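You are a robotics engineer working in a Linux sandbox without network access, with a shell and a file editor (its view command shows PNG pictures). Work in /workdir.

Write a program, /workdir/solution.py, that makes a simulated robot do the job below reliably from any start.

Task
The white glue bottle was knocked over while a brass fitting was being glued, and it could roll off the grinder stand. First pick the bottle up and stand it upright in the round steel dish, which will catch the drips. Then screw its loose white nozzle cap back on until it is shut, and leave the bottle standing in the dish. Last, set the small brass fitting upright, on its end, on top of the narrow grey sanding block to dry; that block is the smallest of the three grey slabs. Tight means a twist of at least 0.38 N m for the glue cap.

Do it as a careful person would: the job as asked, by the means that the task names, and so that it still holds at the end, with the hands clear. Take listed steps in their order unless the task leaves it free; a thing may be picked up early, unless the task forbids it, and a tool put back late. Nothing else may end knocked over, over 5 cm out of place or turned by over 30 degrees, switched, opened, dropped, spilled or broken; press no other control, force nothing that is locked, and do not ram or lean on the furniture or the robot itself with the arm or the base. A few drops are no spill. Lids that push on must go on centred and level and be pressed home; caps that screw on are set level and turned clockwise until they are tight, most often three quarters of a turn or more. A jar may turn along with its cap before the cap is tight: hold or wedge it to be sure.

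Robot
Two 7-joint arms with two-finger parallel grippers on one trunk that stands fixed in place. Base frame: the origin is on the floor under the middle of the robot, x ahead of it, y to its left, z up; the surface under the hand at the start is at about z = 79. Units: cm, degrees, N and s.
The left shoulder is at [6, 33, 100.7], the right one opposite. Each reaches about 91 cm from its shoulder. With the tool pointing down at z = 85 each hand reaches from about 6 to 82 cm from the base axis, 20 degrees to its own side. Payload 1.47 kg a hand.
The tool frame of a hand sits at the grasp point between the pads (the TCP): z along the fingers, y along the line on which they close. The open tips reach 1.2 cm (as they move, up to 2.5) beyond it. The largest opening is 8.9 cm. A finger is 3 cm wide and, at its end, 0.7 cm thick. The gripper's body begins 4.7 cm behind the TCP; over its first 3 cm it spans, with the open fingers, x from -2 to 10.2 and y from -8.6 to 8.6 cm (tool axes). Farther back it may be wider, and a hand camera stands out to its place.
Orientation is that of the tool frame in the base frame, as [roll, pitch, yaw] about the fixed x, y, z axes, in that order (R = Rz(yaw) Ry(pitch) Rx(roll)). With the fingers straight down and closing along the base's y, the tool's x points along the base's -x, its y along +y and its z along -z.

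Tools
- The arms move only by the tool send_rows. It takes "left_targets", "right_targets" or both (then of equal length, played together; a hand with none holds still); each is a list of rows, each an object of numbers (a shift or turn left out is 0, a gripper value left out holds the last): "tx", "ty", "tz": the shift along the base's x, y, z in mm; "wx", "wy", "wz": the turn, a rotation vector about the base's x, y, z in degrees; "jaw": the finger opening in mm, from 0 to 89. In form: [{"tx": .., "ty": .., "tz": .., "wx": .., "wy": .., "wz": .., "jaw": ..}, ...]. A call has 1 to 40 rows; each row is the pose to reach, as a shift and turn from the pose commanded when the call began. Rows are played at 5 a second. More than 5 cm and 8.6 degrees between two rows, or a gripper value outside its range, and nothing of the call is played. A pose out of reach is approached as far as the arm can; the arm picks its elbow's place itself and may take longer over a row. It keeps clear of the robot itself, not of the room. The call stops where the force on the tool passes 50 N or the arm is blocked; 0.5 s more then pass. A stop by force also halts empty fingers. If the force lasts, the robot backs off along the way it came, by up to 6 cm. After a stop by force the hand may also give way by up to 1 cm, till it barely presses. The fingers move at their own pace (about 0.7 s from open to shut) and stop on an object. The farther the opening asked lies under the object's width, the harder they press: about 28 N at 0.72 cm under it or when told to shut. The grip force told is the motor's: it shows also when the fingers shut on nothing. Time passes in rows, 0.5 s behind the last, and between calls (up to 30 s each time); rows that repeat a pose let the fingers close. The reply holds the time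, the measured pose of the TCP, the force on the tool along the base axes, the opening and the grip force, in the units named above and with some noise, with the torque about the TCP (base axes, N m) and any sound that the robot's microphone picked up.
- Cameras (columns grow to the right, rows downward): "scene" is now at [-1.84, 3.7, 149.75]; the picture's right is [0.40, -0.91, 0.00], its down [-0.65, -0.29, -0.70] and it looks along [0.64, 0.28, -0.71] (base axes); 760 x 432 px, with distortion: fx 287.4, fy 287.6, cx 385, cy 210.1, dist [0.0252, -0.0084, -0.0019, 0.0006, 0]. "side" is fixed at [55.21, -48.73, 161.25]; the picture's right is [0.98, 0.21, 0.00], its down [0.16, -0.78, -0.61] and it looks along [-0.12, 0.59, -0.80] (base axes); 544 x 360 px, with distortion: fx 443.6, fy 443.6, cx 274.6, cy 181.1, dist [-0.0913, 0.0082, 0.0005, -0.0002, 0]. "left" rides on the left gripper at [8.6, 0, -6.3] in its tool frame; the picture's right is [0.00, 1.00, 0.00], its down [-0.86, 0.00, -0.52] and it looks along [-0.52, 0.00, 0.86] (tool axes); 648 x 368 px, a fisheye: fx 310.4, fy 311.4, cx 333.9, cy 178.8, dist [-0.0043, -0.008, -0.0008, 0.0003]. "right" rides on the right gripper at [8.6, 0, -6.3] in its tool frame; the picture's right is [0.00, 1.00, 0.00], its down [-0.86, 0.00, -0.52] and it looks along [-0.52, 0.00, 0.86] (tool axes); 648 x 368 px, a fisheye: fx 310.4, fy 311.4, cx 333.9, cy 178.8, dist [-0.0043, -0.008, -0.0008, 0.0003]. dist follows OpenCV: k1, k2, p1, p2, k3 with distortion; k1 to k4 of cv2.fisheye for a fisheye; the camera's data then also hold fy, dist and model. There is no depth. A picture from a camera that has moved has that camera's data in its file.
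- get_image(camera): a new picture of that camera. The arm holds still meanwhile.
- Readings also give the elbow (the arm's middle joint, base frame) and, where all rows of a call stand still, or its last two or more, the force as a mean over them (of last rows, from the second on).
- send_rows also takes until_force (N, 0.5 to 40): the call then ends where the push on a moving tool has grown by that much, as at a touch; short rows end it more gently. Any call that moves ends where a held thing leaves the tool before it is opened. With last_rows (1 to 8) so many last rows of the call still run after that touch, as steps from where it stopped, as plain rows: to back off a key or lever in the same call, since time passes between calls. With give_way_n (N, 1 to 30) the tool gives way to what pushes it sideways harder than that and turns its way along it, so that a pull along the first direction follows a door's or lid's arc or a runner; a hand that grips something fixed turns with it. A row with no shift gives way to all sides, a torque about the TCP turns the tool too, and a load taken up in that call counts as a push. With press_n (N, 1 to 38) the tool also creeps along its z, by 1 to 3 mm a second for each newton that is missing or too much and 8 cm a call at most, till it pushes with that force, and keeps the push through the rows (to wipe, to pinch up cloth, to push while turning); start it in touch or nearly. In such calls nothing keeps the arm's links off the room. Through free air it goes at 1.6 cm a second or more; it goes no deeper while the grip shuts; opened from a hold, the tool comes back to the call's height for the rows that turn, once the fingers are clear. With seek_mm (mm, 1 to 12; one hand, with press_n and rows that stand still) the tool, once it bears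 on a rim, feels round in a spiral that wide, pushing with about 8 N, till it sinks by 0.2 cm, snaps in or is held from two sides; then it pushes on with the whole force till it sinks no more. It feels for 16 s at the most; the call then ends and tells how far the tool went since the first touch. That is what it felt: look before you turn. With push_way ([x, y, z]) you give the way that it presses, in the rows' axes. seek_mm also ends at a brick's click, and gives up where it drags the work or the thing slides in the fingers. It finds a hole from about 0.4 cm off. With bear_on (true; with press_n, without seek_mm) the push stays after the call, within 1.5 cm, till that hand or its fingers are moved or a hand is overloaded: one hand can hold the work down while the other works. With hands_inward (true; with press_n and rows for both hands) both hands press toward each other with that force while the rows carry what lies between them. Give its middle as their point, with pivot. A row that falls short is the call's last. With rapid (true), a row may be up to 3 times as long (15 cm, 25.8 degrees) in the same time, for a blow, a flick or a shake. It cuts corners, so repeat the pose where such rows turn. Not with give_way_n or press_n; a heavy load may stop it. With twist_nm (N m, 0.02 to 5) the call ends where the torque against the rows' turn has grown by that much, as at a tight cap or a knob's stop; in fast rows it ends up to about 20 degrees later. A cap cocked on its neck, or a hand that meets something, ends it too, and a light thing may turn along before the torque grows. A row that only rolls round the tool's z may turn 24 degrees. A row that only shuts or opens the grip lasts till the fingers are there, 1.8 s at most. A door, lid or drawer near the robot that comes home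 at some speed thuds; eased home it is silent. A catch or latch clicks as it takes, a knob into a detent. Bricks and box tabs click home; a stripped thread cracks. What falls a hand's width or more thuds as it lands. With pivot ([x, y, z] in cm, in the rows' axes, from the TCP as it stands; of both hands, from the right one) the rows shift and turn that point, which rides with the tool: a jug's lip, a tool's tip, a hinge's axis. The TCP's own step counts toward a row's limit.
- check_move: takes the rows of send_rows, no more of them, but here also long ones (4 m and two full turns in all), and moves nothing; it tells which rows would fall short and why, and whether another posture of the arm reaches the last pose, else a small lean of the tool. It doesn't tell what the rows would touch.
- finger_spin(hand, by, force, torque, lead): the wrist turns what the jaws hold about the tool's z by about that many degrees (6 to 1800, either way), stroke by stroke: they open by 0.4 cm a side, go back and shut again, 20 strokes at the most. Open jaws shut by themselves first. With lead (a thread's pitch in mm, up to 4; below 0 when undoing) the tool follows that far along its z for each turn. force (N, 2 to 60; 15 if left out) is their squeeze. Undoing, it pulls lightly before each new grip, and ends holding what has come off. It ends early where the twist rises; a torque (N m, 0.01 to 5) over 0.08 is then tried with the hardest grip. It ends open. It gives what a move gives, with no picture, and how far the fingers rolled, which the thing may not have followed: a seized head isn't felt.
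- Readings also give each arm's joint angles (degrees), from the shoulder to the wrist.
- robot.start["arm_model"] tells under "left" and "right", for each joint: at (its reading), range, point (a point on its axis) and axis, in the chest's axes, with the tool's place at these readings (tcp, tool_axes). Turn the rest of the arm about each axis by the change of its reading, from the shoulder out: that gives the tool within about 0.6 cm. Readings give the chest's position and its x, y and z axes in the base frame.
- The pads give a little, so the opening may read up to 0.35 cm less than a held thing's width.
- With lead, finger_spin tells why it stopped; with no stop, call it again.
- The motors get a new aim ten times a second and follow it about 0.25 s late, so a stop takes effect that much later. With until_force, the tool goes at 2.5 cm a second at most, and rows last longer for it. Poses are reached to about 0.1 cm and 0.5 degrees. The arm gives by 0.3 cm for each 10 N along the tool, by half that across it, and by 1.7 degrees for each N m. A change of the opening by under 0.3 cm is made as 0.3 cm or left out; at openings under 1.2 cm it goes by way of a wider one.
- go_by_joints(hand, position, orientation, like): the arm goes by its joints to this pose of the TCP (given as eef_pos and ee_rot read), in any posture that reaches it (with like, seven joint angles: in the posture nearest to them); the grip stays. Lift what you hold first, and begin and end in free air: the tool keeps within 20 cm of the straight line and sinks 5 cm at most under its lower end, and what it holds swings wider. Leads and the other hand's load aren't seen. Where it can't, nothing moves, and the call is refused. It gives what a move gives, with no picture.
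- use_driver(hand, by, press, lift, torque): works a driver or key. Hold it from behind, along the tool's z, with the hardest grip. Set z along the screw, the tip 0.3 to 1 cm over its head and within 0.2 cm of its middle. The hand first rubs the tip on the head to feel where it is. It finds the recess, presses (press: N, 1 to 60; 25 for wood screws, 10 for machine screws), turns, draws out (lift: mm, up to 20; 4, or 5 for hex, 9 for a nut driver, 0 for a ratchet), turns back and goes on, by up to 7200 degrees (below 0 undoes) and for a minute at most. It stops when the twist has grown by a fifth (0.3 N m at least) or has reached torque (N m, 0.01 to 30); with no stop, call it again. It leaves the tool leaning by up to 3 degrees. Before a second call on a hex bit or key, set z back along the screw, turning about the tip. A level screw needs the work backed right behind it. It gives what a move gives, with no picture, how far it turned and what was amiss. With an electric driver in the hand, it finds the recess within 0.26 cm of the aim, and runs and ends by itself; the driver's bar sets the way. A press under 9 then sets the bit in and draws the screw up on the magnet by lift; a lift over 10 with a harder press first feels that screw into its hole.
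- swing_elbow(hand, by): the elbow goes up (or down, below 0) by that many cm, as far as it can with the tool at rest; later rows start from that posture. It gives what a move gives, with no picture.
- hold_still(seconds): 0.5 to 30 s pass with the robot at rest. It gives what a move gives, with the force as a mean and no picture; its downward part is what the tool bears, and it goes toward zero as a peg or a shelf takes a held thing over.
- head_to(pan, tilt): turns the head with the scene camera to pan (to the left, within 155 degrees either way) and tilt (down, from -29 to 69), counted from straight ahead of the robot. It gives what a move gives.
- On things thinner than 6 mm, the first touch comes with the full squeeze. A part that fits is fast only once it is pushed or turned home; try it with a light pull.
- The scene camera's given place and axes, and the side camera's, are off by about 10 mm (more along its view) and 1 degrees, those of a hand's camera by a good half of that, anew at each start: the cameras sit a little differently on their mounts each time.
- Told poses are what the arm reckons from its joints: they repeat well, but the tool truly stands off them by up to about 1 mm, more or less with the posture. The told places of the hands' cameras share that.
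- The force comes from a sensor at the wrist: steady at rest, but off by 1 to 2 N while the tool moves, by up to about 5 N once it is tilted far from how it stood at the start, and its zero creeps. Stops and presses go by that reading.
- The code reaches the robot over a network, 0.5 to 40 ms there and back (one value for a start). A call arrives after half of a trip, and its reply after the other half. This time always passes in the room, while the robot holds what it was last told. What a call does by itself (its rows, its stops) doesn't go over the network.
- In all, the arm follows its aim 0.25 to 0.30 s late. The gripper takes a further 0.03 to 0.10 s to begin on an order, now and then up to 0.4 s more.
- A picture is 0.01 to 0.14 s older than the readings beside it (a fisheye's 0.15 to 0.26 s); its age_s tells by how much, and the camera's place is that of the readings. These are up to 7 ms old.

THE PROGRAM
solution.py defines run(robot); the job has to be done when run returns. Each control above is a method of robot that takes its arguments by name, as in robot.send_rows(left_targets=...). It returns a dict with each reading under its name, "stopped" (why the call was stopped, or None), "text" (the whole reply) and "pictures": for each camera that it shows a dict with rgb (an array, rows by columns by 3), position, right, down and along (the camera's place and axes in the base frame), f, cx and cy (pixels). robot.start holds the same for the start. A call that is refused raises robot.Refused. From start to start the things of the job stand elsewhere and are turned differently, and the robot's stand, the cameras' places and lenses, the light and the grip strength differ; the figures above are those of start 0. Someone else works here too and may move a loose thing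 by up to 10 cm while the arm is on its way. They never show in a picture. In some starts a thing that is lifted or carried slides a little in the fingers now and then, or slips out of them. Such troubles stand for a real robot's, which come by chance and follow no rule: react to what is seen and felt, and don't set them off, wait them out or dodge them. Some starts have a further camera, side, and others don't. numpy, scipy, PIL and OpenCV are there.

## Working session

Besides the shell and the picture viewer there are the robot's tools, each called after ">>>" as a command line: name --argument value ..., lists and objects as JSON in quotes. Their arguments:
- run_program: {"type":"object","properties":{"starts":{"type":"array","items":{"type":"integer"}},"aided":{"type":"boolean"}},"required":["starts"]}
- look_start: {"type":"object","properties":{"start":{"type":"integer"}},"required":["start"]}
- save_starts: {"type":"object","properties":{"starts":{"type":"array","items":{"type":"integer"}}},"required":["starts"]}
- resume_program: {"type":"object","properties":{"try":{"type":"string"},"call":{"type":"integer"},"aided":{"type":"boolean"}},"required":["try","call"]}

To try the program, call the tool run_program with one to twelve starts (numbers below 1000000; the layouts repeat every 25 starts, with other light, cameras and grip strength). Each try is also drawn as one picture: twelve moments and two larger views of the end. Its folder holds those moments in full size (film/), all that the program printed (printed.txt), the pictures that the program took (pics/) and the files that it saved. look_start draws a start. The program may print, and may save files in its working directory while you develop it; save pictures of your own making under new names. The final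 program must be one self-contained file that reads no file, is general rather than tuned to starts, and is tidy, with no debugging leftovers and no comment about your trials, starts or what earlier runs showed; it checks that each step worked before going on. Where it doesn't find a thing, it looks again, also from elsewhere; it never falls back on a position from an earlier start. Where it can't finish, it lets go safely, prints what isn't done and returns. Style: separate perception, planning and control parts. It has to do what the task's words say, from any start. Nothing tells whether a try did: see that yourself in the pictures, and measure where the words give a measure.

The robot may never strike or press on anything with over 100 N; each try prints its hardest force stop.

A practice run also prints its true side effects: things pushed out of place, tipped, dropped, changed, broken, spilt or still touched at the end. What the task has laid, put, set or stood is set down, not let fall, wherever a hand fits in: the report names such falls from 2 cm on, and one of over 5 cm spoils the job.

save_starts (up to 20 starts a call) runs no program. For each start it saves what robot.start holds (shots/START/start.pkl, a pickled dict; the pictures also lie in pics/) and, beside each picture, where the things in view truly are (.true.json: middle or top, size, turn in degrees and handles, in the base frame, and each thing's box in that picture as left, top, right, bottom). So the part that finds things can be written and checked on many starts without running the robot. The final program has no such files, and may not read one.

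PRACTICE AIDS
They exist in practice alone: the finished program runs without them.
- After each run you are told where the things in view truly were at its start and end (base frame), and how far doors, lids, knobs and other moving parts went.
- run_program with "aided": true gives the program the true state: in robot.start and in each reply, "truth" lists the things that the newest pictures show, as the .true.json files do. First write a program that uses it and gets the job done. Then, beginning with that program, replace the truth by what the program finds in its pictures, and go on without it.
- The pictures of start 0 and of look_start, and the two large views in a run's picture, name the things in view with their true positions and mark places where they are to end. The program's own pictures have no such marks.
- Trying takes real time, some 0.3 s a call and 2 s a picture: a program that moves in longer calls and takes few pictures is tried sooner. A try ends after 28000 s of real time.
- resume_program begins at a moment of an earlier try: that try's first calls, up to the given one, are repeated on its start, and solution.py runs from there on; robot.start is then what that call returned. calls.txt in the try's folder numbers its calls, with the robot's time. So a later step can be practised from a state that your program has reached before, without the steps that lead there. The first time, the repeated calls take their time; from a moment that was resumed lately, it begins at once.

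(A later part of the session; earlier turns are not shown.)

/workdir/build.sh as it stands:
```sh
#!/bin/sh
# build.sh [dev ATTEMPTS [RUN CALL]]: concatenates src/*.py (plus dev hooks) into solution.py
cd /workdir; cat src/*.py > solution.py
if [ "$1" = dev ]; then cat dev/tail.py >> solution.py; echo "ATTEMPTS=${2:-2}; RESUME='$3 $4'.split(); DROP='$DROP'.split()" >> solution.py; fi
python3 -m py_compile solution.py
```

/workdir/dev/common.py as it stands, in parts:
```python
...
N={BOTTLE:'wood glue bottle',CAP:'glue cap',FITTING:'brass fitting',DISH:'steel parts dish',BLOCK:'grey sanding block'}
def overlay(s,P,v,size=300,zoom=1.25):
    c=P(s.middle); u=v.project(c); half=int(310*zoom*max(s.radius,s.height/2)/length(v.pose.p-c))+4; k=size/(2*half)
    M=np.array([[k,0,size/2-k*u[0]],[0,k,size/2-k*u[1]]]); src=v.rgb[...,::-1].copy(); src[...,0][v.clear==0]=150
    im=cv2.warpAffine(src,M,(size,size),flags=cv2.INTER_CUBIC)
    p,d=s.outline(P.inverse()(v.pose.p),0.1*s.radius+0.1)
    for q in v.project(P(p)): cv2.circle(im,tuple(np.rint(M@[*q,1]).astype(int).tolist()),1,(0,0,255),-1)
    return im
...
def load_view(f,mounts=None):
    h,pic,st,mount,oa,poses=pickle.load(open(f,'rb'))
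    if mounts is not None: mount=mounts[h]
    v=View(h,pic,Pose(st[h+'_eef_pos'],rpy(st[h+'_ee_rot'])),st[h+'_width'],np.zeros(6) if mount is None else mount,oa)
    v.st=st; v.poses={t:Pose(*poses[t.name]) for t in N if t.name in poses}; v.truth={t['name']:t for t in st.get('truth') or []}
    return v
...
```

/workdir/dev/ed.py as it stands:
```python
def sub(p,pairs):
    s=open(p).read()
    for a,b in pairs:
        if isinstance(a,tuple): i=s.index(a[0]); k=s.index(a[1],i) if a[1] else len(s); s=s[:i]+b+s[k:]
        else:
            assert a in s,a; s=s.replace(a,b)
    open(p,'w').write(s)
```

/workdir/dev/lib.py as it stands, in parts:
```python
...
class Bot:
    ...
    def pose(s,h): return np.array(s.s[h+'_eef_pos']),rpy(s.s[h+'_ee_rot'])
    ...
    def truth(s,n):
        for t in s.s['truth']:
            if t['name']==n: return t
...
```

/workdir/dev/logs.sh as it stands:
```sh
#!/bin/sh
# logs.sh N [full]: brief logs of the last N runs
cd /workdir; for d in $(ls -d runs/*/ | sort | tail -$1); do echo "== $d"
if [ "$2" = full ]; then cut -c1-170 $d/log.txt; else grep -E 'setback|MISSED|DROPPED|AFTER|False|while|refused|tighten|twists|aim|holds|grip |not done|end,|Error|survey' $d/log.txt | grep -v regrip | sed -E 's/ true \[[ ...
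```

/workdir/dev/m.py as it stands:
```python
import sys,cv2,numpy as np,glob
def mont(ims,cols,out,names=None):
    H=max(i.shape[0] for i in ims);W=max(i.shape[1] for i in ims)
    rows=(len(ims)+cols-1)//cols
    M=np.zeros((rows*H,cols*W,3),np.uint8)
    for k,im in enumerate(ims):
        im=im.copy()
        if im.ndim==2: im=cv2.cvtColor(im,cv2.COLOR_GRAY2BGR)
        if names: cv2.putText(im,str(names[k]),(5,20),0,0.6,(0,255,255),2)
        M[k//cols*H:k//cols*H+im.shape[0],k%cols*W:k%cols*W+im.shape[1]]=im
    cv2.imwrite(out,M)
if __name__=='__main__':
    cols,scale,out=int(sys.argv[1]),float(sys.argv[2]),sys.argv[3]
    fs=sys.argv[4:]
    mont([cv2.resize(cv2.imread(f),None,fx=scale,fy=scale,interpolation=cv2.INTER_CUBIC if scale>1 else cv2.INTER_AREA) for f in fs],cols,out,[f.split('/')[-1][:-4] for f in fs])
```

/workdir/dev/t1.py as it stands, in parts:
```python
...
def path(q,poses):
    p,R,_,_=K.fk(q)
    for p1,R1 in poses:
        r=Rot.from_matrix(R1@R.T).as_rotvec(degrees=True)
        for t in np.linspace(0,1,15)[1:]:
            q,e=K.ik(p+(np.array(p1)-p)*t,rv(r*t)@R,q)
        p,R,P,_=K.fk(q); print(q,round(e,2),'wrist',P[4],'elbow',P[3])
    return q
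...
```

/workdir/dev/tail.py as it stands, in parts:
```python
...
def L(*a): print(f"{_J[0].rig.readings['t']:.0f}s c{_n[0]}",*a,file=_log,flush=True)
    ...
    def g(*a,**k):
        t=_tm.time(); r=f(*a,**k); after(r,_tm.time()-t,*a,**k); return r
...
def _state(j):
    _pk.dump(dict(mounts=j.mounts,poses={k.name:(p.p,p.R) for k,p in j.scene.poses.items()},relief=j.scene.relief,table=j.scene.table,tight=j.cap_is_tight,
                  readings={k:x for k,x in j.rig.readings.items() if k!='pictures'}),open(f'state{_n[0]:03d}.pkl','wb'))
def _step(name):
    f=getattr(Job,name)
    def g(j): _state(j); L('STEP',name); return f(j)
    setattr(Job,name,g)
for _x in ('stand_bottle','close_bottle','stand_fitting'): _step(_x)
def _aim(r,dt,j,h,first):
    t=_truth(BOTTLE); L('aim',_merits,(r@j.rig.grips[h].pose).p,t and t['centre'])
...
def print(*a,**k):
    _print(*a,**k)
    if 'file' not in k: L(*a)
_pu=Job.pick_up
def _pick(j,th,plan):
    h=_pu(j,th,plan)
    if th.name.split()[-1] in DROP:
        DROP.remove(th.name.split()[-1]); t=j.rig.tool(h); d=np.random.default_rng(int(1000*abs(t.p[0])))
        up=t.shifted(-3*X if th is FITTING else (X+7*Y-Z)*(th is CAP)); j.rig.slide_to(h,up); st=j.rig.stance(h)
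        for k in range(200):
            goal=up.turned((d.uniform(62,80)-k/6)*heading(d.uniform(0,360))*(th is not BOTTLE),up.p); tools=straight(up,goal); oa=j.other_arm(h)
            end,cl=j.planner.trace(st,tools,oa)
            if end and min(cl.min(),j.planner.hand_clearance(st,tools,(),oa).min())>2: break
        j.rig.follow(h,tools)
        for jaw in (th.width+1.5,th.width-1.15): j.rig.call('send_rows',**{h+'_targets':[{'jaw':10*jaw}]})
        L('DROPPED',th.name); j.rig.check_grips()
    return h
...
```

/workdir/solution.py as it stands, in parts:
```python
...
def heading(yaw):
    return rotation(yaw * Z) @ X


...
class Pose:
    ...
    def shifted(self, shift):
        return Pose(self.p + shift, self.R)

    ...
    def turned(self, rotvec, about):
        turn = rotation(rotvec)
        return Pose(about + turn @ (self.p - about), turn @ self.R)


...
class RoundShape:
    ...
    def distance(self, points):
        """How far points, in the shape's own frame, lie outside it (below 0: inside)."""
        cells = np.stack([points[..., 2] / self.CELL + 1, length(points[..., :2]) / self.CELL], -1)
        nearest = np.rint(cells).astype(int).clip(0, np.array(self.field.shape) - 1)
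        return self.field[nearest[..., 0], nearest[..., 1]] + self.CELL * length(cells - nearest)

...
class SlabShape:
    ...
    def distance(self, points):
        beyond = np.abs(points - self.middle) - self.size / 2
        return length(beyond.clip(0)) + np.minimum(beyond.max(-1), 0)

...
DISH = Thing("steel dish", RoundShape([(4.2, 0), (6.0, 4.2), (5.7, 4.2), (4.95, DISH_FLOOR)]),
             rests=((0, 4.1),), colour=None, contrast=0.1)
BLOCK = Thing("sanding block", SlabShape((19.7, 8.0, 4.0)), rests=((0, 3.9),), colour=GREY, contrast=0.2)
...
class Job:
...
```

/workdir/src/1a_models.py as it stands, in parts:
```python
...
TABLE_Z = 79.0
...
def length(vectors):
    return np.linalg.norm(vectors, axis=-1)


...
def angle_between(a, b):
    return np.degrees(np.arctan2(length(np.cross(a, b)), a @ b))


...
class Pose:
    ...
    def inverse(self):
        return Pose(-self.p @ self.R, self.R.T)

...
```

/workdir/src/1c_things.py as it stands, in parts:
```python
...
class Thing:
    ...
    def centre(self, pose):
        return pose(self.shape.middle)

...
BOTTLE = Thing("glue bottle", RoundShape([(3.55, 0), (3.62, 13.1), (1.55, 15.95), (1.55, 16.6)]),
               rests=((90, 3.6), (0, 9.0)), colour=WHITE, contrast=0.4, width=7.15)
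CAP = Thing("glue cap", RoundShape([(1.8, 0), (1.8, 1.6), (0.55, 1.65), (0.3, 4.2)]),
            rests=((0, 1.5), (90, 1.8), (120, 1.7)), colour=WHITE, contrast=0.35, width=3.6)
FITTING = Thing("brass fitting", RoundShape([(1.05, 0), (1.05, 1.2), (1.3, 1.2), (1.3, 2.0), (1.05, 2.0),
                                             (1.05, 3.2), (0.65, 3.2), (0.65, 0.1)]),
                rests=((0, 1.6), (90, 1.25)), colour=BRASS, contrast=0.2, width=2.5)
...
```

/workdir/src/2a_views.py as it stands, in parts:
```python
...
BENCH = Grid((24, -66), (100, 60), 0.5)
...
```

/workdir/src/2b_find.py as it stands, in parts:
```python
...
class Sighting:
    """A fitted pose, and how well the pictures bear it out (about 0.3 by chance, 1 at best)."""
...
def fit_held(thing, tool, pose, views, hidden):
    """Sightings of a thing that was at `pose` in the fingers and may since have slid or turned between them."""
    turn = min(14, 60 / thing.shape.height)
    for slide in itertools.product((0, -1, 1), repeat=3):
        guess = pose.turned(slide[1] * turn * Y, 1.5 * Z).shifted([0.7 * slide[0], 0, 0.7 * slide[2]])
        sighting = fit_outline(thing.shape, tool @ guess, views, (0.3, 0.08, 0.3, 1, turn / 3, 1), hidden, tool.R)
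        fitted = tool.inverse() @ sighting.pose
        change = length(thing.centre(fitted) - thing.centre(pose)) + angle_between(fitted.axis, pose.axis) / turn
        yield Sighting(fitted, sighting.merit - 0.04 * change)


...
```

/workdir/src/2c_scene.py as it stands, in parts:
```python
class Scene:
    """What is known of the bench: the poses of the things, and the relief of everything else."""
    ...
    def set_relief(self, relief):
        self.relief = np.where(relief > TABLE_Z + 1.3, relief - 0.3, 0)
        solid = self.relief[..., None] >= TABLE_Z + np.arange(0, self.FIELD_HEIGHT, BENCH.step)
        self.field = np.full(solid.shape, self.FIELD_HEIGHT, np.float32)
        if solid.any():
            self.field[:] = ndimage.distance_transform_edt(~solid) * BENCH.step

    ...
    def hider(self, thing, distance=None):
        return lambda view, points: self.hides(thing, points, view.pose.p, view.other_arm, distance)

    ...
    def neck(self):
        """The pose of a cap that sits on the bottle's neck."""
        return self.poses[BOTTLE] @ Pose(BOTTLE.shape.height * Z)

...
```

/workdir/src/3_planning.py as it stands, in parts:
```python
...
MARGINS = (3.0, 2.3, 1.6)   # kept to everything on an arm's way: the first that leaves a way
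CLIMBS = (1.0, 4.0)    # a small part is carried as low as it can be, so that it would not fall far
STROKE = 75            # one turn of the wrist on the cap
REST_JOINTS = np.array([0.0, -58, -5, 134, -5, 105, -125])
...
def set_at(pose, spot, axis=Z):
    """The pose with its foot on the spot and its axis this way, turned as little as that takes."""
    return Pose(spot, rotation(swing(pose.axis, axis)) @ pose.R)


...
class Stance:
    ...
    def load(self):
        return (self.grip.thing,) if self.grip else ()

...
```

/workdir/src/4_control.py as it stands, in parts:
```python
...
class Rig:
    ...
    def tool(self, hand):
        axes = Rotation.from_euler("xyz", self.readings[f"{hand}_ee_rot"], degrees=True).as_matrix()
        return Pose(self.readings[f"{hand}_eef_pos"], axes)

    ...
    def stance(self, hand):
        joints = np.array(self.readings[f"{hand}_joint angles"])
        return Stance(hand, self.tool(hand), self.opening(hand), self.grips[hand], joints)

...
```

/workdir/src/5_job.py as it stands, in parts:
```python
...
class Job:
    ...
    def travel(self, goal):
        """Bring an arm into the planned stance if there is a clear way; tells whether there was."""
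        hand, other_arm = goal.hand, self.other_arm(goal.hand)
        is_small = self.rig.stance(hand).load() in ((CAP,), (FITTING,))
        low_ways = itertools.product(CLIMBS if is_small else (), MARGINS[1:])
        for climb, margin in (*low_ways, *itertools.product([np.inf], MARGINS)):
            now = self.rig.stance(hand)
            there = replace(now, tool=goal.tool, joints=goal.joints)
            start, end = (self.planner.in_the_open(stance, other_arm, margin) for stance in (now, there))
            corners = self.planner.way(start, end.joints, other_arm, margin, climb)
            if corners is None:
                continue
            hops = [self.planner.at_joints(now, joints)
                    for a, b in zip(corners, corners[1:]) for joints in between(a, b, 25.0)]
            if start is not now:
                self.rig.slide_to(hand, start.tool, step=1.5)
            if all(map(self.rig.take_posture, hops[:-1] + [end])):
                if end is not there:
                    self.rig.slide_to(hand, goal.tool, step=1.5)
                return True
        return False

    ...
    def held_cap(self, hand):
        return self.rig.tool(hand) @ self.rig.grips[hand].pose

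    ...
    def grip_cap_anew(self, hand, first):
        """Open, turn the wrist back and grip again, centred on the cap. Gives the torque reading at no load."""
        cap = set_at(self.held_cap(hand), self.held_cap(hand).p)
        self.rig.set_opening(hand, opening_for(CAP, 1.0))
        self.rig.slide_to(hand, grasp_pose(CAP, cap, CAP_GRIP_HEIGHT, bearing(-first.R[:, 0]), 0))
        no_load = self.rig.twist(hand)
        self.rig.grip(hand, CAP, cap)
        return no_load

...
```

```bash
cd /workdir && for s in 20 23; do sed -n '/STEP close_bottle/,/done: screw/p' runs/022_start$s/log.txt | cut -c1-170 | tail -19; done; sed -n 148,162p runs/022_start20/calls.txt | tr '\n' ';'
```

```text
198s c129 still glue cap True [0.79, 0.77] err [-0.    0.08 -0.01] tilt 0.0/0 true [45.0, -10.0, 81.1]
206s c134 travel right [ 57.1  -9.5 104.8] yaw-90 lean-0 5s True [ 22  17   4  82  -2  81 -64] off 3
215s c140 travel left [52.6 -1.7 93.4] yaw-60 lean69 13s True [ 31   8  -1 131 128  37  34] off 3
216s c142 find glue bottle left True [0.8, 0.78] err [ 0.03  0.22 -0.  ] tilt 0.0/0 true [57.1, -9.6, 88.7]
222s c146 still glue bottle True [0.82, 0.82] err [ 0.03  0.22 -0.  ] tilt 0.0/0 true [57.1, -9.6, 88.7]
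226s c150 grip glue cap [0.7, 0.7, 0.68] [0.25 0.01 2.18] [ 0.06  0.01 -1.  ] 3.56 26.8 err [0.08 0.44 0.53] tilt 3.3/0 true [57.1, -9.6, 104.2]
226s c150 aim [0.52] [57.24 -9.59 97.09] [57.2, -9.6, 88.7]
235s c153 stop stopped in ro the force on the tool change [('right', [57.18, -9.87, 100.13], [-0.2, 1.1, -0.1])]
244s c159 holds True -0.15 [4.17, 0.23, -5.67]
250s c162 regrip [ 57.24  -9.5  100.45] [-0.5, -0.8, -0.2] 3.56
258s c166 regrip [ 57.19  -9.58 100.6 ] [0.0, 0.0, -0.1] 3.6
266s c170 regrip [ 57.26  -9.58 100.42] [-1.7, -0.8, 0.2] 3.6
268s c171 stop stopped in ro the torque grew by the amoun [('right', [57.24, -9.6, 100.39], [-0.8, 0.0, -0.2])]
271s c174 regrip [ 57.23  -9.57 100.42] [-0.1, -0.6, -0.1] 3.56
275s c179 cap tightened to 0.55 N m
275s c179 twists [-0.01  0.   -0.01 -0.01  0.31  0.36  0.43  0.46  0.54]
283s c185 find glue bottle right True [0.84, 0.84] err [-0.02  0.11 -0.  ] tilt 0.1/0 true [57.2, -9.6, 88.7]
284s c187 find glue cap right True [0.59, 0.53, 0.48] err [-0.   -0.03 -0.07] tilt 0.1/0 true [57.2, -9.6, 99.2]
284s c187 done: screw the cap on
208s c133 still glue cap True [0.74, 0.74] err [-0.13  0.02 -0.  ] tilt 0.0/0 true [45.0, -5.0, 81.1]
216s c138 travel left [ 55.9  -2.7 104.8] yaw90 lean-0 6s True [ 30  31   9  62  -4  88 -52] off 1
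224s c144 travel right [48.1  1.8 93.4] yaw-30 lean69 10s True [ 40  24  26 112 -80  85 -45] off 1
225s c146 find glue bottle right True [0.73, 0.72] err [-0.07  0.25 -0.01] tilt 0.0/0 true [55.7, -2.9, 88.7]
232s c150 still glue bottle True [0.94, 0.94] err [-0.07  0.25 -0.01] tilt 0.0/0 true [55.7, -2.9, 88.7]
236s c154 grip glue cap [0.8, 0.79, 0.79] [0.08 0.03 2.66] [-0.01  0.   -1.  ] 3.56 24.7 err [-0.13  0.03  0.03] tilt 0.6/0 true [56.0, -2.8, 104.2]
236s c154 aim [0.68] [55.75 -2.73 97.07] [55.8, -2.8, 88.7]
246s c157 stop stopped in ro the force on the tool change [('left', [55.73, -2.67, 100.08], [-1.0, 0.2, 0.8])]
255s c163 holds True 0.2 [0.15, -0.92, -8.22]
260s c166 regrip [ 55.73  -2.78 100.14] [-1.6, 0.0, 0.5] 3.56
270s c170 regrip [ 55.72  -2.76 100.03] [-0.6, -0.1, 0.5] 3.6
280s c174 regrip [55.74 -2.77 99.94] [-0.8, 0.0, 0.4] 3.6
281s c175 stop stopped in ro the torque grew by the amoun [('left', [55.75, -2.76, 99.91], [-0.4, 0.2, 0.3])]
285s c178 regrip [55.75 -2.76 99.96] [-0.9, 0.1, 0.5] 3.56
288s c182 cap tightened to 0.51 N m
288s c182 twists [ 0.01 -0.01 -0.01  0.    0.32  0.38  0.43  0.51]
296s c188 find glue bottle left True [0.88, 0.86] err [-0.05  0.02 -0.04] tilt 0.1/0 true [55.8, -2.8, 88.7]
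297s c190 find glue cap left True [0.79, 0.79] err [-0.06  0.09  0.06] tilt 0.1/0 true [55.8, -2.8, 99.2]
297s c190 done: screw the cap on
148 224.9 s send_rows;149 225.9 s hold_still;150 225.9 s get_image;151 231.3 s send_rows;152 232.4 s hold_still;153 234.6 s send_rows;154 237.1 s send_rows;155 238.7 s send_rows;156 239.8 s hold_still;157 241.4 s send_rows;158 242.5 s hold_still;159 244.1 s send_rows;160 245.4 s send_rows;161 248.4 s send_rows;162 249.6 s send_rows;
```

```bash
cd /workdir && cat > /tmp/held.py <<'E'
exec(open('/workdir/dev/common.py').read())
import re
ims=[]
for run in sorted(glob.glob('/workdir/runs/01[5-9]*')+glob.glob('/workdir/runs/02*')):
    for l in open(run+'/log.txt'):
        m=re.match(r'\d+s c(\d+) aim',l)
        if not m: continue
        v=load_view(f'{run}/v{int(m[1]):03d}.pkl'); S=Scene(); S.set_relief(np.full(BENCH.shape,TABLE_Z)); S.poses=v.poses
        held=v.tool.inverse()@v.poses[CAP]; t=v.truth.get('glue cap')
        R=sorted(fit_held(CAP,v.tool,held,[v],S.hider(CAP)),key=lambda s:-s.merit)
        e=lambda p:(v.tool.R.T@(CAP.centre(v.tool@p)-t['centre'])) if t else None
        good=[s for s in R if length(e(s.pose))<0.3]
        print(run[-11:],'prior',e(held),'best',e(R[0].pose),f'{R[0].merit:.2f} tilt {(v.tool@R[0].pose).tilt:.1f}/{t["tilt"]}','good',good and f'{good[0].merit:.2f}')
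        if length(e(R[0].pose))>0.35: ims+=[overlay(CAP.shape,v.tool@p,v,300,1.9) for p in (R[0].pose,held)]
if ims: cv2.imwrite('/tmp/a.png',np.hstack(ims[:4]) if len(ims)<8 else np.vstack([np.hstack(ims[:4]),np.hstack(ims[4:8])]))
E
python3 /tmp/held.py
```

```text
/015_start2 prior [ 0.04 -0.01  0.04] best [0.03 0.14 0.03] 0.74 tilt 0.2/0 good 0.74
015_start21 prior [-0.01 -0.05  0.03] best [-0.09  0.08 -0.05] 0.72 tilt 0.8/0 good 0.72
/015_start5 prior [0.04 0.06 0.  ] best [ 0.    0.18 -0.03] 0.78 tilt 1.1/1 good 0.78
016_start19 prior [ 0.05  0.01 -0.12] best [-0.11  0.09  0.04] 0.77 tilt 0.1/0 good 0.77
016_start24 prior [-0.14 -0.    0.06] best [-0.13  0.11 -0.03] 0.66 tilt 0.9/1 good 0.66
/016_start8 prior [ 0.09 -0.01 -0.05] best [ 0.08  0.13 -0.03] 0.78 tilt 0.3/0 good 0.78
/016_start9 prior [ 0.05 -0.02 -0.01] best [ 0.01 -0.    0.02] 0.73 tilt 0.2/0 good 0.73
/017_start1 prior [-0.07 -0.04  0.03] best [-0.1   0.09  0.01] 0.75 tilt 0.9/0 good 0.75
017_start19 prior [-0.05  0.01 -0.05] best [-0.13  0.03  0.04] 0.77 tilt 0.5/0 good 0.77
017_start24 prior [-0.12 -0.    0.04] best [-0.12  0.12 -0.  ] 0.71 tilt 0.2/0 good 0.71
/017_start9 prior [ 0.02 -0.01  0.02] best [-0.01  0.01  0.06] 0.74 tilt 0.5/1 good 0.74
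/018_start3 prior [-0.04  0.03  0.02] best [-0.12  0.11  0.06] 0.69 tilt 0.4/0 good 0.69
/019_start4 prior [-0.1   0.03 -0.23] best [-0.18  0.13  0.04] 0.73 tilt 0.5/0 good 0.73
/019_start6 prior [0.06 0.03 0.03] best [-0.    0.05  0.06] 0.67 tilt 0.5/1 good 0.67
020_start11 prior [ 0.   -0.02  0.01] best [ 0.45  0.09 -0.6 ] 0.68 tilt 2.3/0 good 0.66
020_start12 prior [-0.09  0.02 -0.41] best [-0.14  0.11  0.04] 0.70 tilt 0.7/0 good 0.70
020_start13 prior [ 0.05 -0.02  0.03] best [0.04 0.02 0.07] 0.67 tilt 0.2/0 good 0.67
020_start14 prior [-0.14 -0.04  0.04] best [-0.12  0.08  0.02] 0.72 tilt 0.4/0 good 0.72
020_start15 prior [-0.04 -0.11 -0.14] best [-0.04 -0.07  0.01] 0.75 tilt 0.2/0 good 0.75
021_start16 prior [-0.03 -0.01 -0.01] best [-0.02  0.1  -0.02] 0.73 tilt 0.3/0 good 0.73
021_start17 prior [-0.18  0.01  0.03] best [-0.19  0.06 -0.01] 0.65 tilt 1.5/1 good 0.65
021_start18 prior [-0.16  0.01 -0.35] best [-0.19  0.11 -0.01] 0.68 tilt 0.6/0 good 0.68
021_start20 prior [-0.01  0.   -0.05] best [ 0.01  0.08 -0.02] 0.74 tilt 0.1/0 good 0.74
022_start17 prior [-0.14  0.04  0.01] best [-0.12  0.09 -0.01] 0.69 tilt 0.8/1 good 0.69
022_start20 prior [0.02 0.05 0.04] best [ 0.45  0.08 -0.52] 0.70 tilt 3.3/0 good 0.68
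022_start22 prior [-0.18  0.03  0.04] best [-0.13  0.05  0.05] 0.71 tilt 0.7/0 good 0.71
022_start23 prior [-0.08  0.1   0.03] best [-0.03  0.13 -0.03] 0.80 tilt 0.6/0 good 0.80
```

View /tmp/a.png

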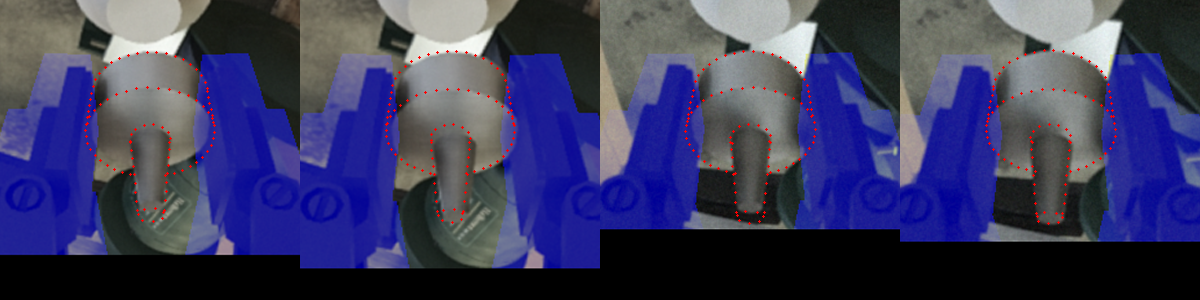

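```bash
cd /workdir && python3 - <<'E'
exec(open('dev/ed.py').read())
sub('src/2b_find.py',[
('''    """Sightings of a thing that was at `pose` in the fingers and may since have slid or turned between them."""''',
 '''    """Sightings of a thing that was at `pose` in the fingers and may since have turned or slid, most likely down."""'''),
('''        change = length(thing.centre(fitted) - thing.centre(pose)) + angle_between(fitted.axis, pose.axis) / turn
        yield Sighting(fitted, sighting.merit - 0.04 * change)
''','''        shift = tool.R @ (thing.centre(fitted) - thing.centre(pose))
        change = length(shift) + angle_between(fitted.axis, pose.axis) / turn
        yield Sighting(fitted, sighting.merit - 0.04 * change - 0.1 * length(shift.clip([-9, -9, 0], None)))
''')])
sub('src/2b_find.py',[('length(shift.clip([-9, -9, 0], None))','length([*shift[:2], max(shift[2], 0)])')])
sub('src/3_planning.py',[
('''CLIMBS = (1.0, 4.0)    # a small part is carried as low as it can be, so that it would not fall far
''','''LOW_WAYS = ((2.0, 1.0), (1.6, 4.0))   # margin and climb: a small part is carried low, so that it can't fall far
''')])
sub('src/5_job.py',[
('''        is_small = self.rig.stance(hand).load() in ((CAP,), (FITTING,))
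        low_ways = itertools.product(CLIMBS if is_small else (), MARGINS[1:])
        for climb, margin in (*low_ways, *itertools.product([np.inf], MARGINS)):
''','''        low_ways = LOW_WAYS if self.rig.stance(hand).load() in ((CAP,), (FITTING,)) else ()
        for margin, climb in (*low_ways, *itertools.product(MARGINS, [np.inf])):
'''),
('''        cap = set_at(self.held_cap(hand), self.held_cap(hand).p)
''','''        cap = set_at(self.held_cap(hand), [*self.held_cap(hand).p[:2], self.scene.neck().p[2] + 0.15])
''')])
E
python3 /tmp/held.py | grep -E '020_start1[12]|022_start20|021_start18|019_start4'
cat > /tmp/held2.py <<'E'
exec(open('/workdir/dev/common.py').read())
import re
for run in sorted(glob.glob('/workdir/runs/01[6-9]*')+glob.glob('/workdir/runs/02*')):
    out=[]
    for l in open(run+'/log.txt'):
        m=re.match(r'\d+s c(\d+) grip (glue bottle|brass fitting)',l)
        if not m: continue
        th=BOTTLE if 'glue' in m[2] else FITTING
        f=f'{run}/v{int(m[1]):03d}.pkl'
        if not os.path.exists(f): continue
        v=load_view(f); V=[v]; S=Scene(); S.set_relief(np.full(BENCH.shape,TABLE_Z)); S.poses=v.poses
        f=f'{run}/v{int(m[1])-2:03d}.pkl'
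        if th is BOTTLE and os.path.exists(f): V=[load_view(f),v]
        held=v.tool.inverse()@v.poses[th]; t=v.truth.get(N[th])
        if not t: continue
        R=sorted(fit_held(th,v.tool,held,V,S.hider(th)),key=lambda s:-s.merit)
        e=lambda p:th.centre(v.tool@p)-t['centre']
        out.append(f"{th.name[-3:]} {length(e(held)):.2f}->{e(R[0].pose)} t{(v.tool@R[0].pose).tilt:.0f}/{t['tilt']}")
    if out: print(run[-11:],*out)
E
python3 /tmp/held2.py
```

```text
/019_start4 prior [-0.1   0.03 -0.23] best [-0.18  0.13  0.04] 0.72 tilt 0.5/0 good 0.72
020_start11 prior [ 0.   -0.02  0.01] best [ 0.03  0.07 -0.07] 0.65 tilt 0.7/0 good 0.65
020_start12 prior [-0.09  0.02 -0.41] best [-0.14  0.11  0.04] 0.69 tilt 0.7/0 good 0.69
021_start18 prior [-0.16  0.01 -0.35] best [-0.19  0.11 -0.01] 0.67 tilt 0.6/0 good 0.67
022_start20 prior [0.02 0.05 0.04] best [ 0.05  0.06 -0.02] 0.67 tilt 1.8/0 good 0.67
016_start19 tle 1.12->[0.13 0.17 0.55] t0/1
016_start24 tle 0.28->[-0.15  0.08  0.11] t0/0
/016_start8 tle 0.23->[0.03 0.17 0.5 ] t1/0 ing 0.04->[ 0.16  0.04 -0.11] t0/0
/016_start9 tle 0.20->[0.02 0.15 0.54] t1/0
/017_start1 tle 0.24->[-0.06  0.07  0.09] t1/0
017_start19 tle 0.52->[0.11 0.16 0.61] t0/0
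017_start24 tle 0.80->[-0.04  0.09  0.29] t0/1
/017_start9 tle 0.21->[0.03 0.13 0.03] t1/0 ing 0.17->[ 0.03  0.01 -0.1 ] t0/180
018_start19 tle 0.27->[-0.    0.16  0.59] t0/0
/018_start3 tle 0.72->[-0.03  0.11  0.31] t0/1 ing 0.11->[0.19 0.14 0.05] t4/6
/018_start4 tle 0.63->[-0.06  0.08  0.56] t1/2
/018_start9 tle 0.25->[-0.01  0.21  0.59] t1/0
019_start10 tle 0.23->[0.05 0.26 0.2 ] t0/0
/019_start4 tle 0.86->[0.03 0.2  0.51] t2/2 ing 0.05->[-0.03  0.11  0.03] t0/0
/019_start6 tle 0.16->[0.   0.05 0.63] t1/0 ing 0.09->[ 0.04  0.02 -0.12] t0/0
/019_start7 tle 0.74->[0.   0.06 0.54] t0/1
020_start11 tle 0.24->[0.02 0.13 0.57] t1/0 ing 0.03->[ 0.12  0.11 -0.11] t1/1
020_start12 tle 0.21->[0.06 0.16 0.56] t1/0 ing 0.09->[-0.03  0.14  0.07] t1/1
020_start13 tle 0.21->[0.07 0.13 0.63] t1/0 ing 0.09->[ 0.13  0.06 -0.06] t0/0
020_start14 tle 0.27->[-0.02  0.07  0.14] t1/0 ing 0.17->[ 0.01  0.14 -0.15] t1/1
020_start15 tle 0.19->[0.11 0.11 0.51] t1/0 ing 0.23->[0.11 0.15 0.06] t1/0
021_start16 tle 0.47->[0.02 0.13 0.6 ] t1/1 ing 0.14->[ 0.13  0.02 -0.07] t4/4
021_start17 tle 0.15->[ 0.07 -0.06  0.54] t1/0
021_start18 tle 1.14->[0.06 0.11 0.48] t0/1 ing 0.16->[ 0.01 -0.27  0.03] t2/6
021_start20 tle 0.11->[-0.01  0.05  0.18] t2/0
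022_start17 tle 0.14->[-0.08  0.04 -0.01] t1/0 ing 0.07->[ 0.29  0.13 -0.08] t1/0
022_start20 tle 0.12->[0.02 0.09 0.11] t1/0 ing 0.22->[ 0.16  0.09 -0.07] t1/1
022_start22 tle 0.27->[0.1  0.12 0.63] t0/0 ing 0.14->[0.12 0.11 0.07] t0/0
022_start23 tle 0.21->[-0.02  0.21  0.17] t1/0 ing 0.14->[0.17 0.16 0.06] t1/1
```

```bash
cd /workdir && python3 - <<'E'
exec(open('dev/ed.py').read())
sub('dev/tail.py',[
('''    if th.name.split()[-1] in DROP:
        DROP.remove(th.name.split()[-1]);''','''    if _want('drop',th):
        pass;'''),
('''_pu=Job.pick_up
''','''import os as _os
def _want(kind,th):
    """DROP holds words like 3:drop:cap or 4:fool:dish (start number first)"""
    w=f"{_os.getcwd().split('start')[-1]}:{kind}:{th.name.split()[-1]}"
    if w in DROP: DROP.remove(w); return True
def _fool(j,th):
    if not _want('fool',th): return
    S=j.scene; d=np.random.default_rng(int(_os.getcwd().split('start')[-1])); P=S.poses[th]
    for k in range(500):
        Q=P.turned(d.uniform(-25,25)*Z,th.centre(P)).shifted(d.uniform(7-k/80,10)*heading(d.uniform(0,360)))
        if S.distance(Q(th.shape.surface)+[0,0,0.1],(th,)).min()>1.5*(th is not BLOCK)-9*(th is BLOCK) and th.centre(Q)[0]>39: break
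    S.poses[th]=Q; L('FOOLED',th.name,th.centre(P),th.centre(Q))
_pu=Job.pick_up
'''),
('''    def g(j): _state(j); L('STEP',name); return f(j)''','''    def g(j):
        _state(j); L('STEP',name)
        for th in dict(stand_bottle=(BOTTLE,DISH),close_bottle=(CAP,),stand_fitting=(FITTING,BLOCK))[name]: _fool(j,th)
        return f(j)'''),
])
E
sed -i 's/setback|MISSED|DROPPED|AFTER/setback|MISSED|DROPPED|FOOLED|AFTER/' dev/logs.sh
DROP="0:fool:bottle 0:fool:cap 0:fool:block 1:fool:dish 1:drop:fitting 7:drop:cap 10:drop:cap 10:fool:dish" ./build.sh dev 4; tail -1 solution.py
```

```text
ATTEMPTS=4; RESUME=' '.split(); DROP='0:fool:bottle 0:fool:cap 0:fool:block 1:fool:dish 1:drop:fitting 7:drop:cap 10:drop:cap 10:fool:dish'.split()
```

>>> run_program --starts '[0,1,7,10]' --aided true

```text
start 0: the program ran to its end; ended at 551 s after 342 calls; force stops 0; side effects: none; picture: runs/023_start0/film.png
truly, at the start (base frame, cm): wood glue bottle middle [39.3, 10.1, 82.6], turned -90.0 degrees; steel parts dish middle [52.9, -10.7, 81.1], turned -174.0 degrees; brass fitting middle [50.0, 6.0, 80.6], turned -90.0 degrees; grey sanding block middle [73.2, 1.6, 84.0], turned -145.0 degrees; fittings box middle [60.2, 16.6, 89.0], turned -57.0 degrees; eye shield middle [62.0, -18.4, 106.1], turned to 0.0 degrees (shut 100.0, open 0.0); tool rest middle [53.6, -18.5, 88.0], slid to 0.0 (shut 0.0, open 2.2); clear fittings pack middle [66.1, 16.1, 86.8], turned -57.0 degrees; concrete paver middle [57.4, 33.7, 81.5], turned -57.0 degrees; tool rest clamp knob middle [52.7, -22.1, 87.1], turned to 180.0 degrees (shut 0.0, open 180.0); glue cap middle [40.0, -10.0, 81.1], turned -90.0 degrees; grey lapping stone middle [63.5, 37.7, 85.5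], turned -31.0 degrees; grinding wheel middle [64.2, -18.7, 89.7], turned to 0.0 degrees (shut 0.0, open 360.0); belt roller middle [37.9, -40.3, 87.9], turned to 0.0 degrees (shut 0.0, open 360.0); grinder switch middle [55.7, -29.5, 82.1], turned to -14.0 degrees (shut -14.0, open 14.0); wide pine packer middle [73.2, 1.8, 80.5], turned -145.0 degrees
truly, at the end (base frame, cm): wood glue bottle middle [53.1, -10.9, 88.7], turned 142.0 degrees; steel parts dish middle [52.9, -10.7, 81.1], turned -174.0 degrees; brass fitting middle [72.7, 1.5, 87.6], turned -128.0 degrees; grey sanding block middle [73.1, 1.6, 84.0], turned -145.0 degrees; belt roller middle [37.9, -40.3, 87.9], turned to 0.0 degrees (shut 0.0, open 360.0); tool rest clamp knob middle [52.7, -22.1, 87.1], turned to 180.0 degrees (shut 0.0, open 180.0); quench pot middle [42.0, -60.0, 83.5], turned -90.0 degrees; glue cap middle [53.1, -10.9, 99.2], turned -5.0 degrees; tool rest middle [53.6, -18.5, 88.0], slid to 0.0 (shut 0.0, open 2.2); eye shield middle [62.0, -18.4, 106.1], turned to 0.0 degrees (shut 100.0, open 0.0); rusty steel wedge middle [51.5, 64.0, 90.7], turned -12.0 degrees
truly, parts that move: eye shield turns from 100 (shut) to 0 (open) degrees: 0 at the start, 0 to 0 on the way, 0 at the end; tool rest slides from 0 (shut) to 22 (open) mm: 0 at the start, 0 to 0 on the way, 0 at the end; tool rest clamp knob turns from 0 (shut) to 180 (open) degrees: 180 at the start, 180 to 180 on the way, 180 at the end; grinding wheel turns from 0 (shut) to 360 (open) degrees: 0 at the start, 0 to 0 on the way, 0 at the end; belt roller turns from 0 (shut) to 360 (open) degrees: 0 at the start, 0 to 0 on the way, 0 at the end; grinder switch turns from -14 (shut) to 14 (open) degrees: -14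 at the start, -14 to -14 on the way, -14 at the end
done: stand the glue bottle in the dish
cap tightened to 0.55 N m
done: screw the cap on
setback: the sanding block is not seen near its last place
done: stand the brass fitting on the block

start 1: the program ran to its end; ended at 526 s after 326 calls; force stops 0; side effects: brass nipple tipped; picture: runs/023_start1/film.png
truly, at the start (base frame, cm): wood glue bottle middle [34.3, 15.1, 82.6], turned -90.0 degrees; steel parts dish middle [45.4, -0.8, 81.1], turned 176.0 degrees; brass fitting middle [45.0, 11.0, 80.6], turned -90.0 degrees; grey sanding block middle [68.2, 6.6, 84.0], turned -145.0 degrees; eye shield middle [57.0, -13.4, 106.1], turned to 0.0 degrees (shut 100.0, open 0.0); tool rest middle [48.6, -13.5, 88.0], slid to 0.0 (shut 0.0, open 2.2); tool rest clamp knob middle [47.7, -17.1, 87.1], turned to 180.0 degrees (shut 0.0, open 180.0); grinding wheel middle [59.2, -13.7, 89.7], turned to 0.0 degrees (shut 0.0, open 360.0); fittings box middle [55.2, 21.6, 89.0], turned -57.0 degrees; concrete paver middle [52.4, 38.7, 81.5], turned -57.0 degrees; grey lapping stone middle [58.5, 42.7, 85.5], turned -31.0 degrees; glue cap middle [35.0, -5.0, 81.1], turned -90.0 degrees; grinder switch middle [50.7, -24.5, 82.1], turned to -14.0 degrees (shut -14.0, open 14.0); clear fittings pack middle [61.1, 21.1, 86.8], turned -57.0 degrees; belt roller middle [32.9, -35.3, 87.9], turned to 0.0 degrees (shut 0.0, open 360.0); orange rag middle [72.4, -5.2, 83.1], its own corners [[63.6, -0.3, 79.5], [62.3, -9.6, 79.2], [83.5, -13.3, 80.3], [82.2, 7.5, 81.0]], 49% lying open
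truly, at the end (base frame, cm): wood glue bottle middle [45.3, -0.9, 88.7], turned 153.0 degrees; steel parts dish middle [45.4, -0.8, 81.1], turned 176.0 degrees; brass fitting middle [68.1, 6.3, 87.6], turned 26.0 degrees; grey sanding block middle [68.2, 6.6, 84.0], turned -145.0 degrees; belt roller middle [32.9, -35.3, 87.9], turned to 0.0 degrees (shut 0.0, open 360.0); quench pot middle [37.0, -55.0, 83.5], turned -90.0 degrees; tool rest clamp knob middle [47.7, -17.1, 87.1], turned to 180.0 degrees (shut 0.0, open 180.0); eye shield middle [57.0, -13.4, 106.1], turned to 0.0 degrees (shut 100.0, open 0.0); tool rest middle [48.6, -13.5, 88.0], slid to 0.0 (shut 0.0, open 2.2); concrete paver middle [52.4, 38.7, 81.5], turned -57.0 degrees; grinder switch middle [50.7, -24.5, 82.1], turned to -14.0 degrees (shut -14.0, open 14.0); fittings box middle [55.2, 21.6, 89.0], turned -57.0 degrees; glue cap middle [45.3, -0.9, 99.2], turned 9.0 degrees; grey lapping stone middle [58.5, 42.7, 85.5], turned -31.0 degrees; rusty steel wedge middle [46.5, 69.0, 90.7], turned -12.0 degrees
truly, parts that move: eye shield turns from 100 (shut) to 0 (open) degrees: 0 at the start, 0 to 0 on the way, 0 at the end; tool rest slides from 0 (shut) to 22 (open) mm: 0 at the start, 0 to 0 on the way, 0 at the end; tool rest clamp knob turns from 0 (shut) to 180 (open) degrees: 180 at the start, 180 to 180 on the way, 180 at the end; grinding wheel turns from 0 (shut) to 360 (open) degrees: 0 at the start, 0 to 0 on the way, 0 at the end; grinder switch turns from -14 (shut) to 14 (open) degrees: -14 at the start, -14 to -14 on the way, -14 at the end; belt roller turns from 0 (shut) to 360 (open) degrees: 0 at the start, 0 to 0 on the way, 0 at the end
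done: stand the glue bottle in the dish
cap tightened to 0.56 N m
done: screw the cap on
setback: the brass fitting is not in the left hand
done: stand the brass fitting on the block

start 7: the program ran to its end; ended at 553 s after 341 calls; force stops 0; side effects: none; picture: runs/023_start7/film.png
truly, at the start (base frame, cm): wood glue bottle middle [39.3, 15.1, 82.6], turned -90.0 degrees; steel parts dish middle [52.9, -2.9, 81.1], turned -78.0 degrees; brass fitting middle [50.0, 11.0, 80.6], turned -90.0 degrees; grey sanding block middle [73.1, 6.7, 84.0], turned -145.0 degrees; eye shield middle [62.0, -13.4, 106.1], turned to 0.0 degrees (shut 100.0, open 0.0); fittings box middle [60.2, 21.6, 89.0], turned -57.0 degrees; tool rest middle [53.6, -13.5, 88.0], slid to 0.0 (shut 0.0, open 2.2); tool rest clamp knob middle [52.7, -17.1, 87.1], turned to 180.0 degrees (shut 0.0, open 180.0); concrete paver middle [57.4, 38.7, 81.5], turned -57.0 degrees; glue cap middle [40.0, -5.0, 81.1], turned -90.0 degrees; grey lapping stone middle [63.5, 42.7, 85.5], turned -31.0 degrees; clear fittings pack middle [66.1, 21.1, 86.8], turned -57.0 degrees; grinding wheel middle [64.2, -13.7, 89.7], turned to 0.0 degrees (shut 0.0, open 360.0); belt roller middle [37.9, -35.3, 87.9], turned to 0.0 degrees (shut 0.0, open 360.0); grinder switch middle [55.7, -24.5, 82.1], turned to -14.0 degrees (shut -14.0, open 14.0); rusty steel wedge middle [51.5, 69.0, 90.7], turned -12.0 degrees
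truly, at the end (base frame, cm): wood glue bottle middle [53.0, -2.8, 88.7], turned 152.0 degrees; steel parts dish middle [52.9, -2.9, 81.1], turned -78.0 degrees; brass fitting middle [72.8, 6.5, 87.6], turned -102.0 degrees; grey sanding block middle [73.2, 6.6, 84.0], turned -145.0 degrees; belt roller middle [37.9, -35.3, 87.9], turned to 0.0 degrees (shut 0.0, open 360.0); quench pot middle [42.0, -55.0, 83.5], turned -90.0 degrees; tool rest clamp knob middle [52.7, -17.1, 87.1], turned to 180.0 degrees (shut 0.0, open 180.0)
truly, parts that move: eye shield turns from 100 (shut) to 0 (open) degrees: 0 at the start, 0 to 0 on the way, 0 at the end; tool rest slides from 0 (shut) to 22 (open) mm: 0 at the start, 0 to 0 on the way, 0 at the end; tool rest clamp knob turns from 0 (shut) to 180 (open) degrees: 180 at the start, 180 to 180 on the way, 180 at the end; grinding wheel turns from 0 (shut) to 360 (open) degrees: 0 at the start, 0 to 0 on the way, 0 at the end; belt roller turns from 0 (shut) to 360 (open) degrees: 0 at the start, 0 to 0 on the way, 0 at the end; grinder switch turns from -14 (shut) to 14 (open) degrees: -14 at the start, -14 to -14 on the way, -14 at the end
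done: stand the glue bottle in the dish
setback: the glue cap is not in the left hand
cap tightened to 0.54 N m
done: screw the cap on
done: stand the brass fitting on the block

start 10: the program ran to its end; ended at 555 s after 350 calls; force stops 0; side effects: none; picture: runs/023_start10/film.png
truly, at the start (base frame, cm): wood glue bottle middle [44.3, 5.1, 82.6], turned -90.0 degrees; steel parts dish middle [56.9, -13.9, 81.1], turned -132.0 degrees; brass fitting middle [55.0, 1.0, 80.6], turned -90.0 degrees; grey sanding block middle [78.1, -3.4, 84.0], turned -145.0 degrees; tool rest middle [58.6, -23.5, 88.0], slid to 0.0 (shut 0.0, open 2.2); glue cap middle [45.0, -15.0, 81.1], turned -90.0 degrees; tool rest clamp knob middle [57.7, -27.1, 87.1], turned to 180.0 degrees (shut 0.0, open 180.0); eye shield middle [67.0, -23.4, 106.1], turned to 0.0 degrees (shut 100.0, open 0.0); fittings box middle [65.2, 11.6, 89.0], turned -57.0 degrees; grinding wheel middle [69.2, -23.7, 89.7], turned to 0.0 degrees (shut 0.0, open 360.0); concrete paver middle [62.4, 28.7, 81.5], turned -57.0 degrees; clear fittings pack middle [71.1, 11.1, 86.8], turned -57.0 degrees; grinder switch middle [60.7, -34.5, 82.1], turned to -14.0 degrees (shut -14.0, open 14.0); belt roller middle [42.9, -45.3, 87.9], turned to 0.0 degrees (shut 0.0, open 360.0); grey lapping stone middle [68.5, 32.7, 85.5], turned -31.0 degrees; wide pine packer middle [78.2, -3.2, 80.5], turned -145.0 degrees
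truly, at the end (base frame, cm): wood glue bottle middle [56.2, -14.3, 88.7], turned 128.0 degrees; steel parts dish middle [56.9, -13.9, 81.1], turned -132.0 degrees; brass fitting middle [75.0, -5.4, 87.6], turned -74.0 degrees; grey sanding block middle [78.1, -3.4, 84.0], turned -145.0 degrees; belt roller middle [42.9, -45.3, 87.9], turned to 0.0 degrees (shut 0.0, open 360.0); glue cap middle [56.2, -14.3, 99.2], turned -117.0 degrees; tool rest clamp knob middle [57.7, -27.1, 87.1], turned to 180.0 degrees (shut 0.0, open 180.0)
truly, parts that move: tool rest slides from 0 (shut) to 22 (open) mm: 0 at the start, 0 to 0 on the way, 0 at the end; tool rest clamp knob turns from 0 (shut) to 180 (open) degrees: 180 at the start, 180 to 180 on the way, 180 at the end; eye shield turns from 100 (shut) to 0 (open) degrees: 0 at the start, 0 to 0 on the way, 0 at the end; grinding wheel turns from 0 (shut) to 360 (open) degrees: 0 at the start, 0 to 0 on the way, 0 at the end; grinder switch turns from -14 (shut) to 14 (open) degrees: -14 at the start, -14 to -14 on the way, -14 at the end; belt roller turns from 0 (shut) to 360 (open) degrees: 0 at the start, 0 to 0 on the way, 0 at the end
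done: stand the glue bottle in the dish
setback: the glue cap is not in the right hand
cap tightened to 0.51 N m
done: screw the cap on
done: stand the brass fitting on the block
```

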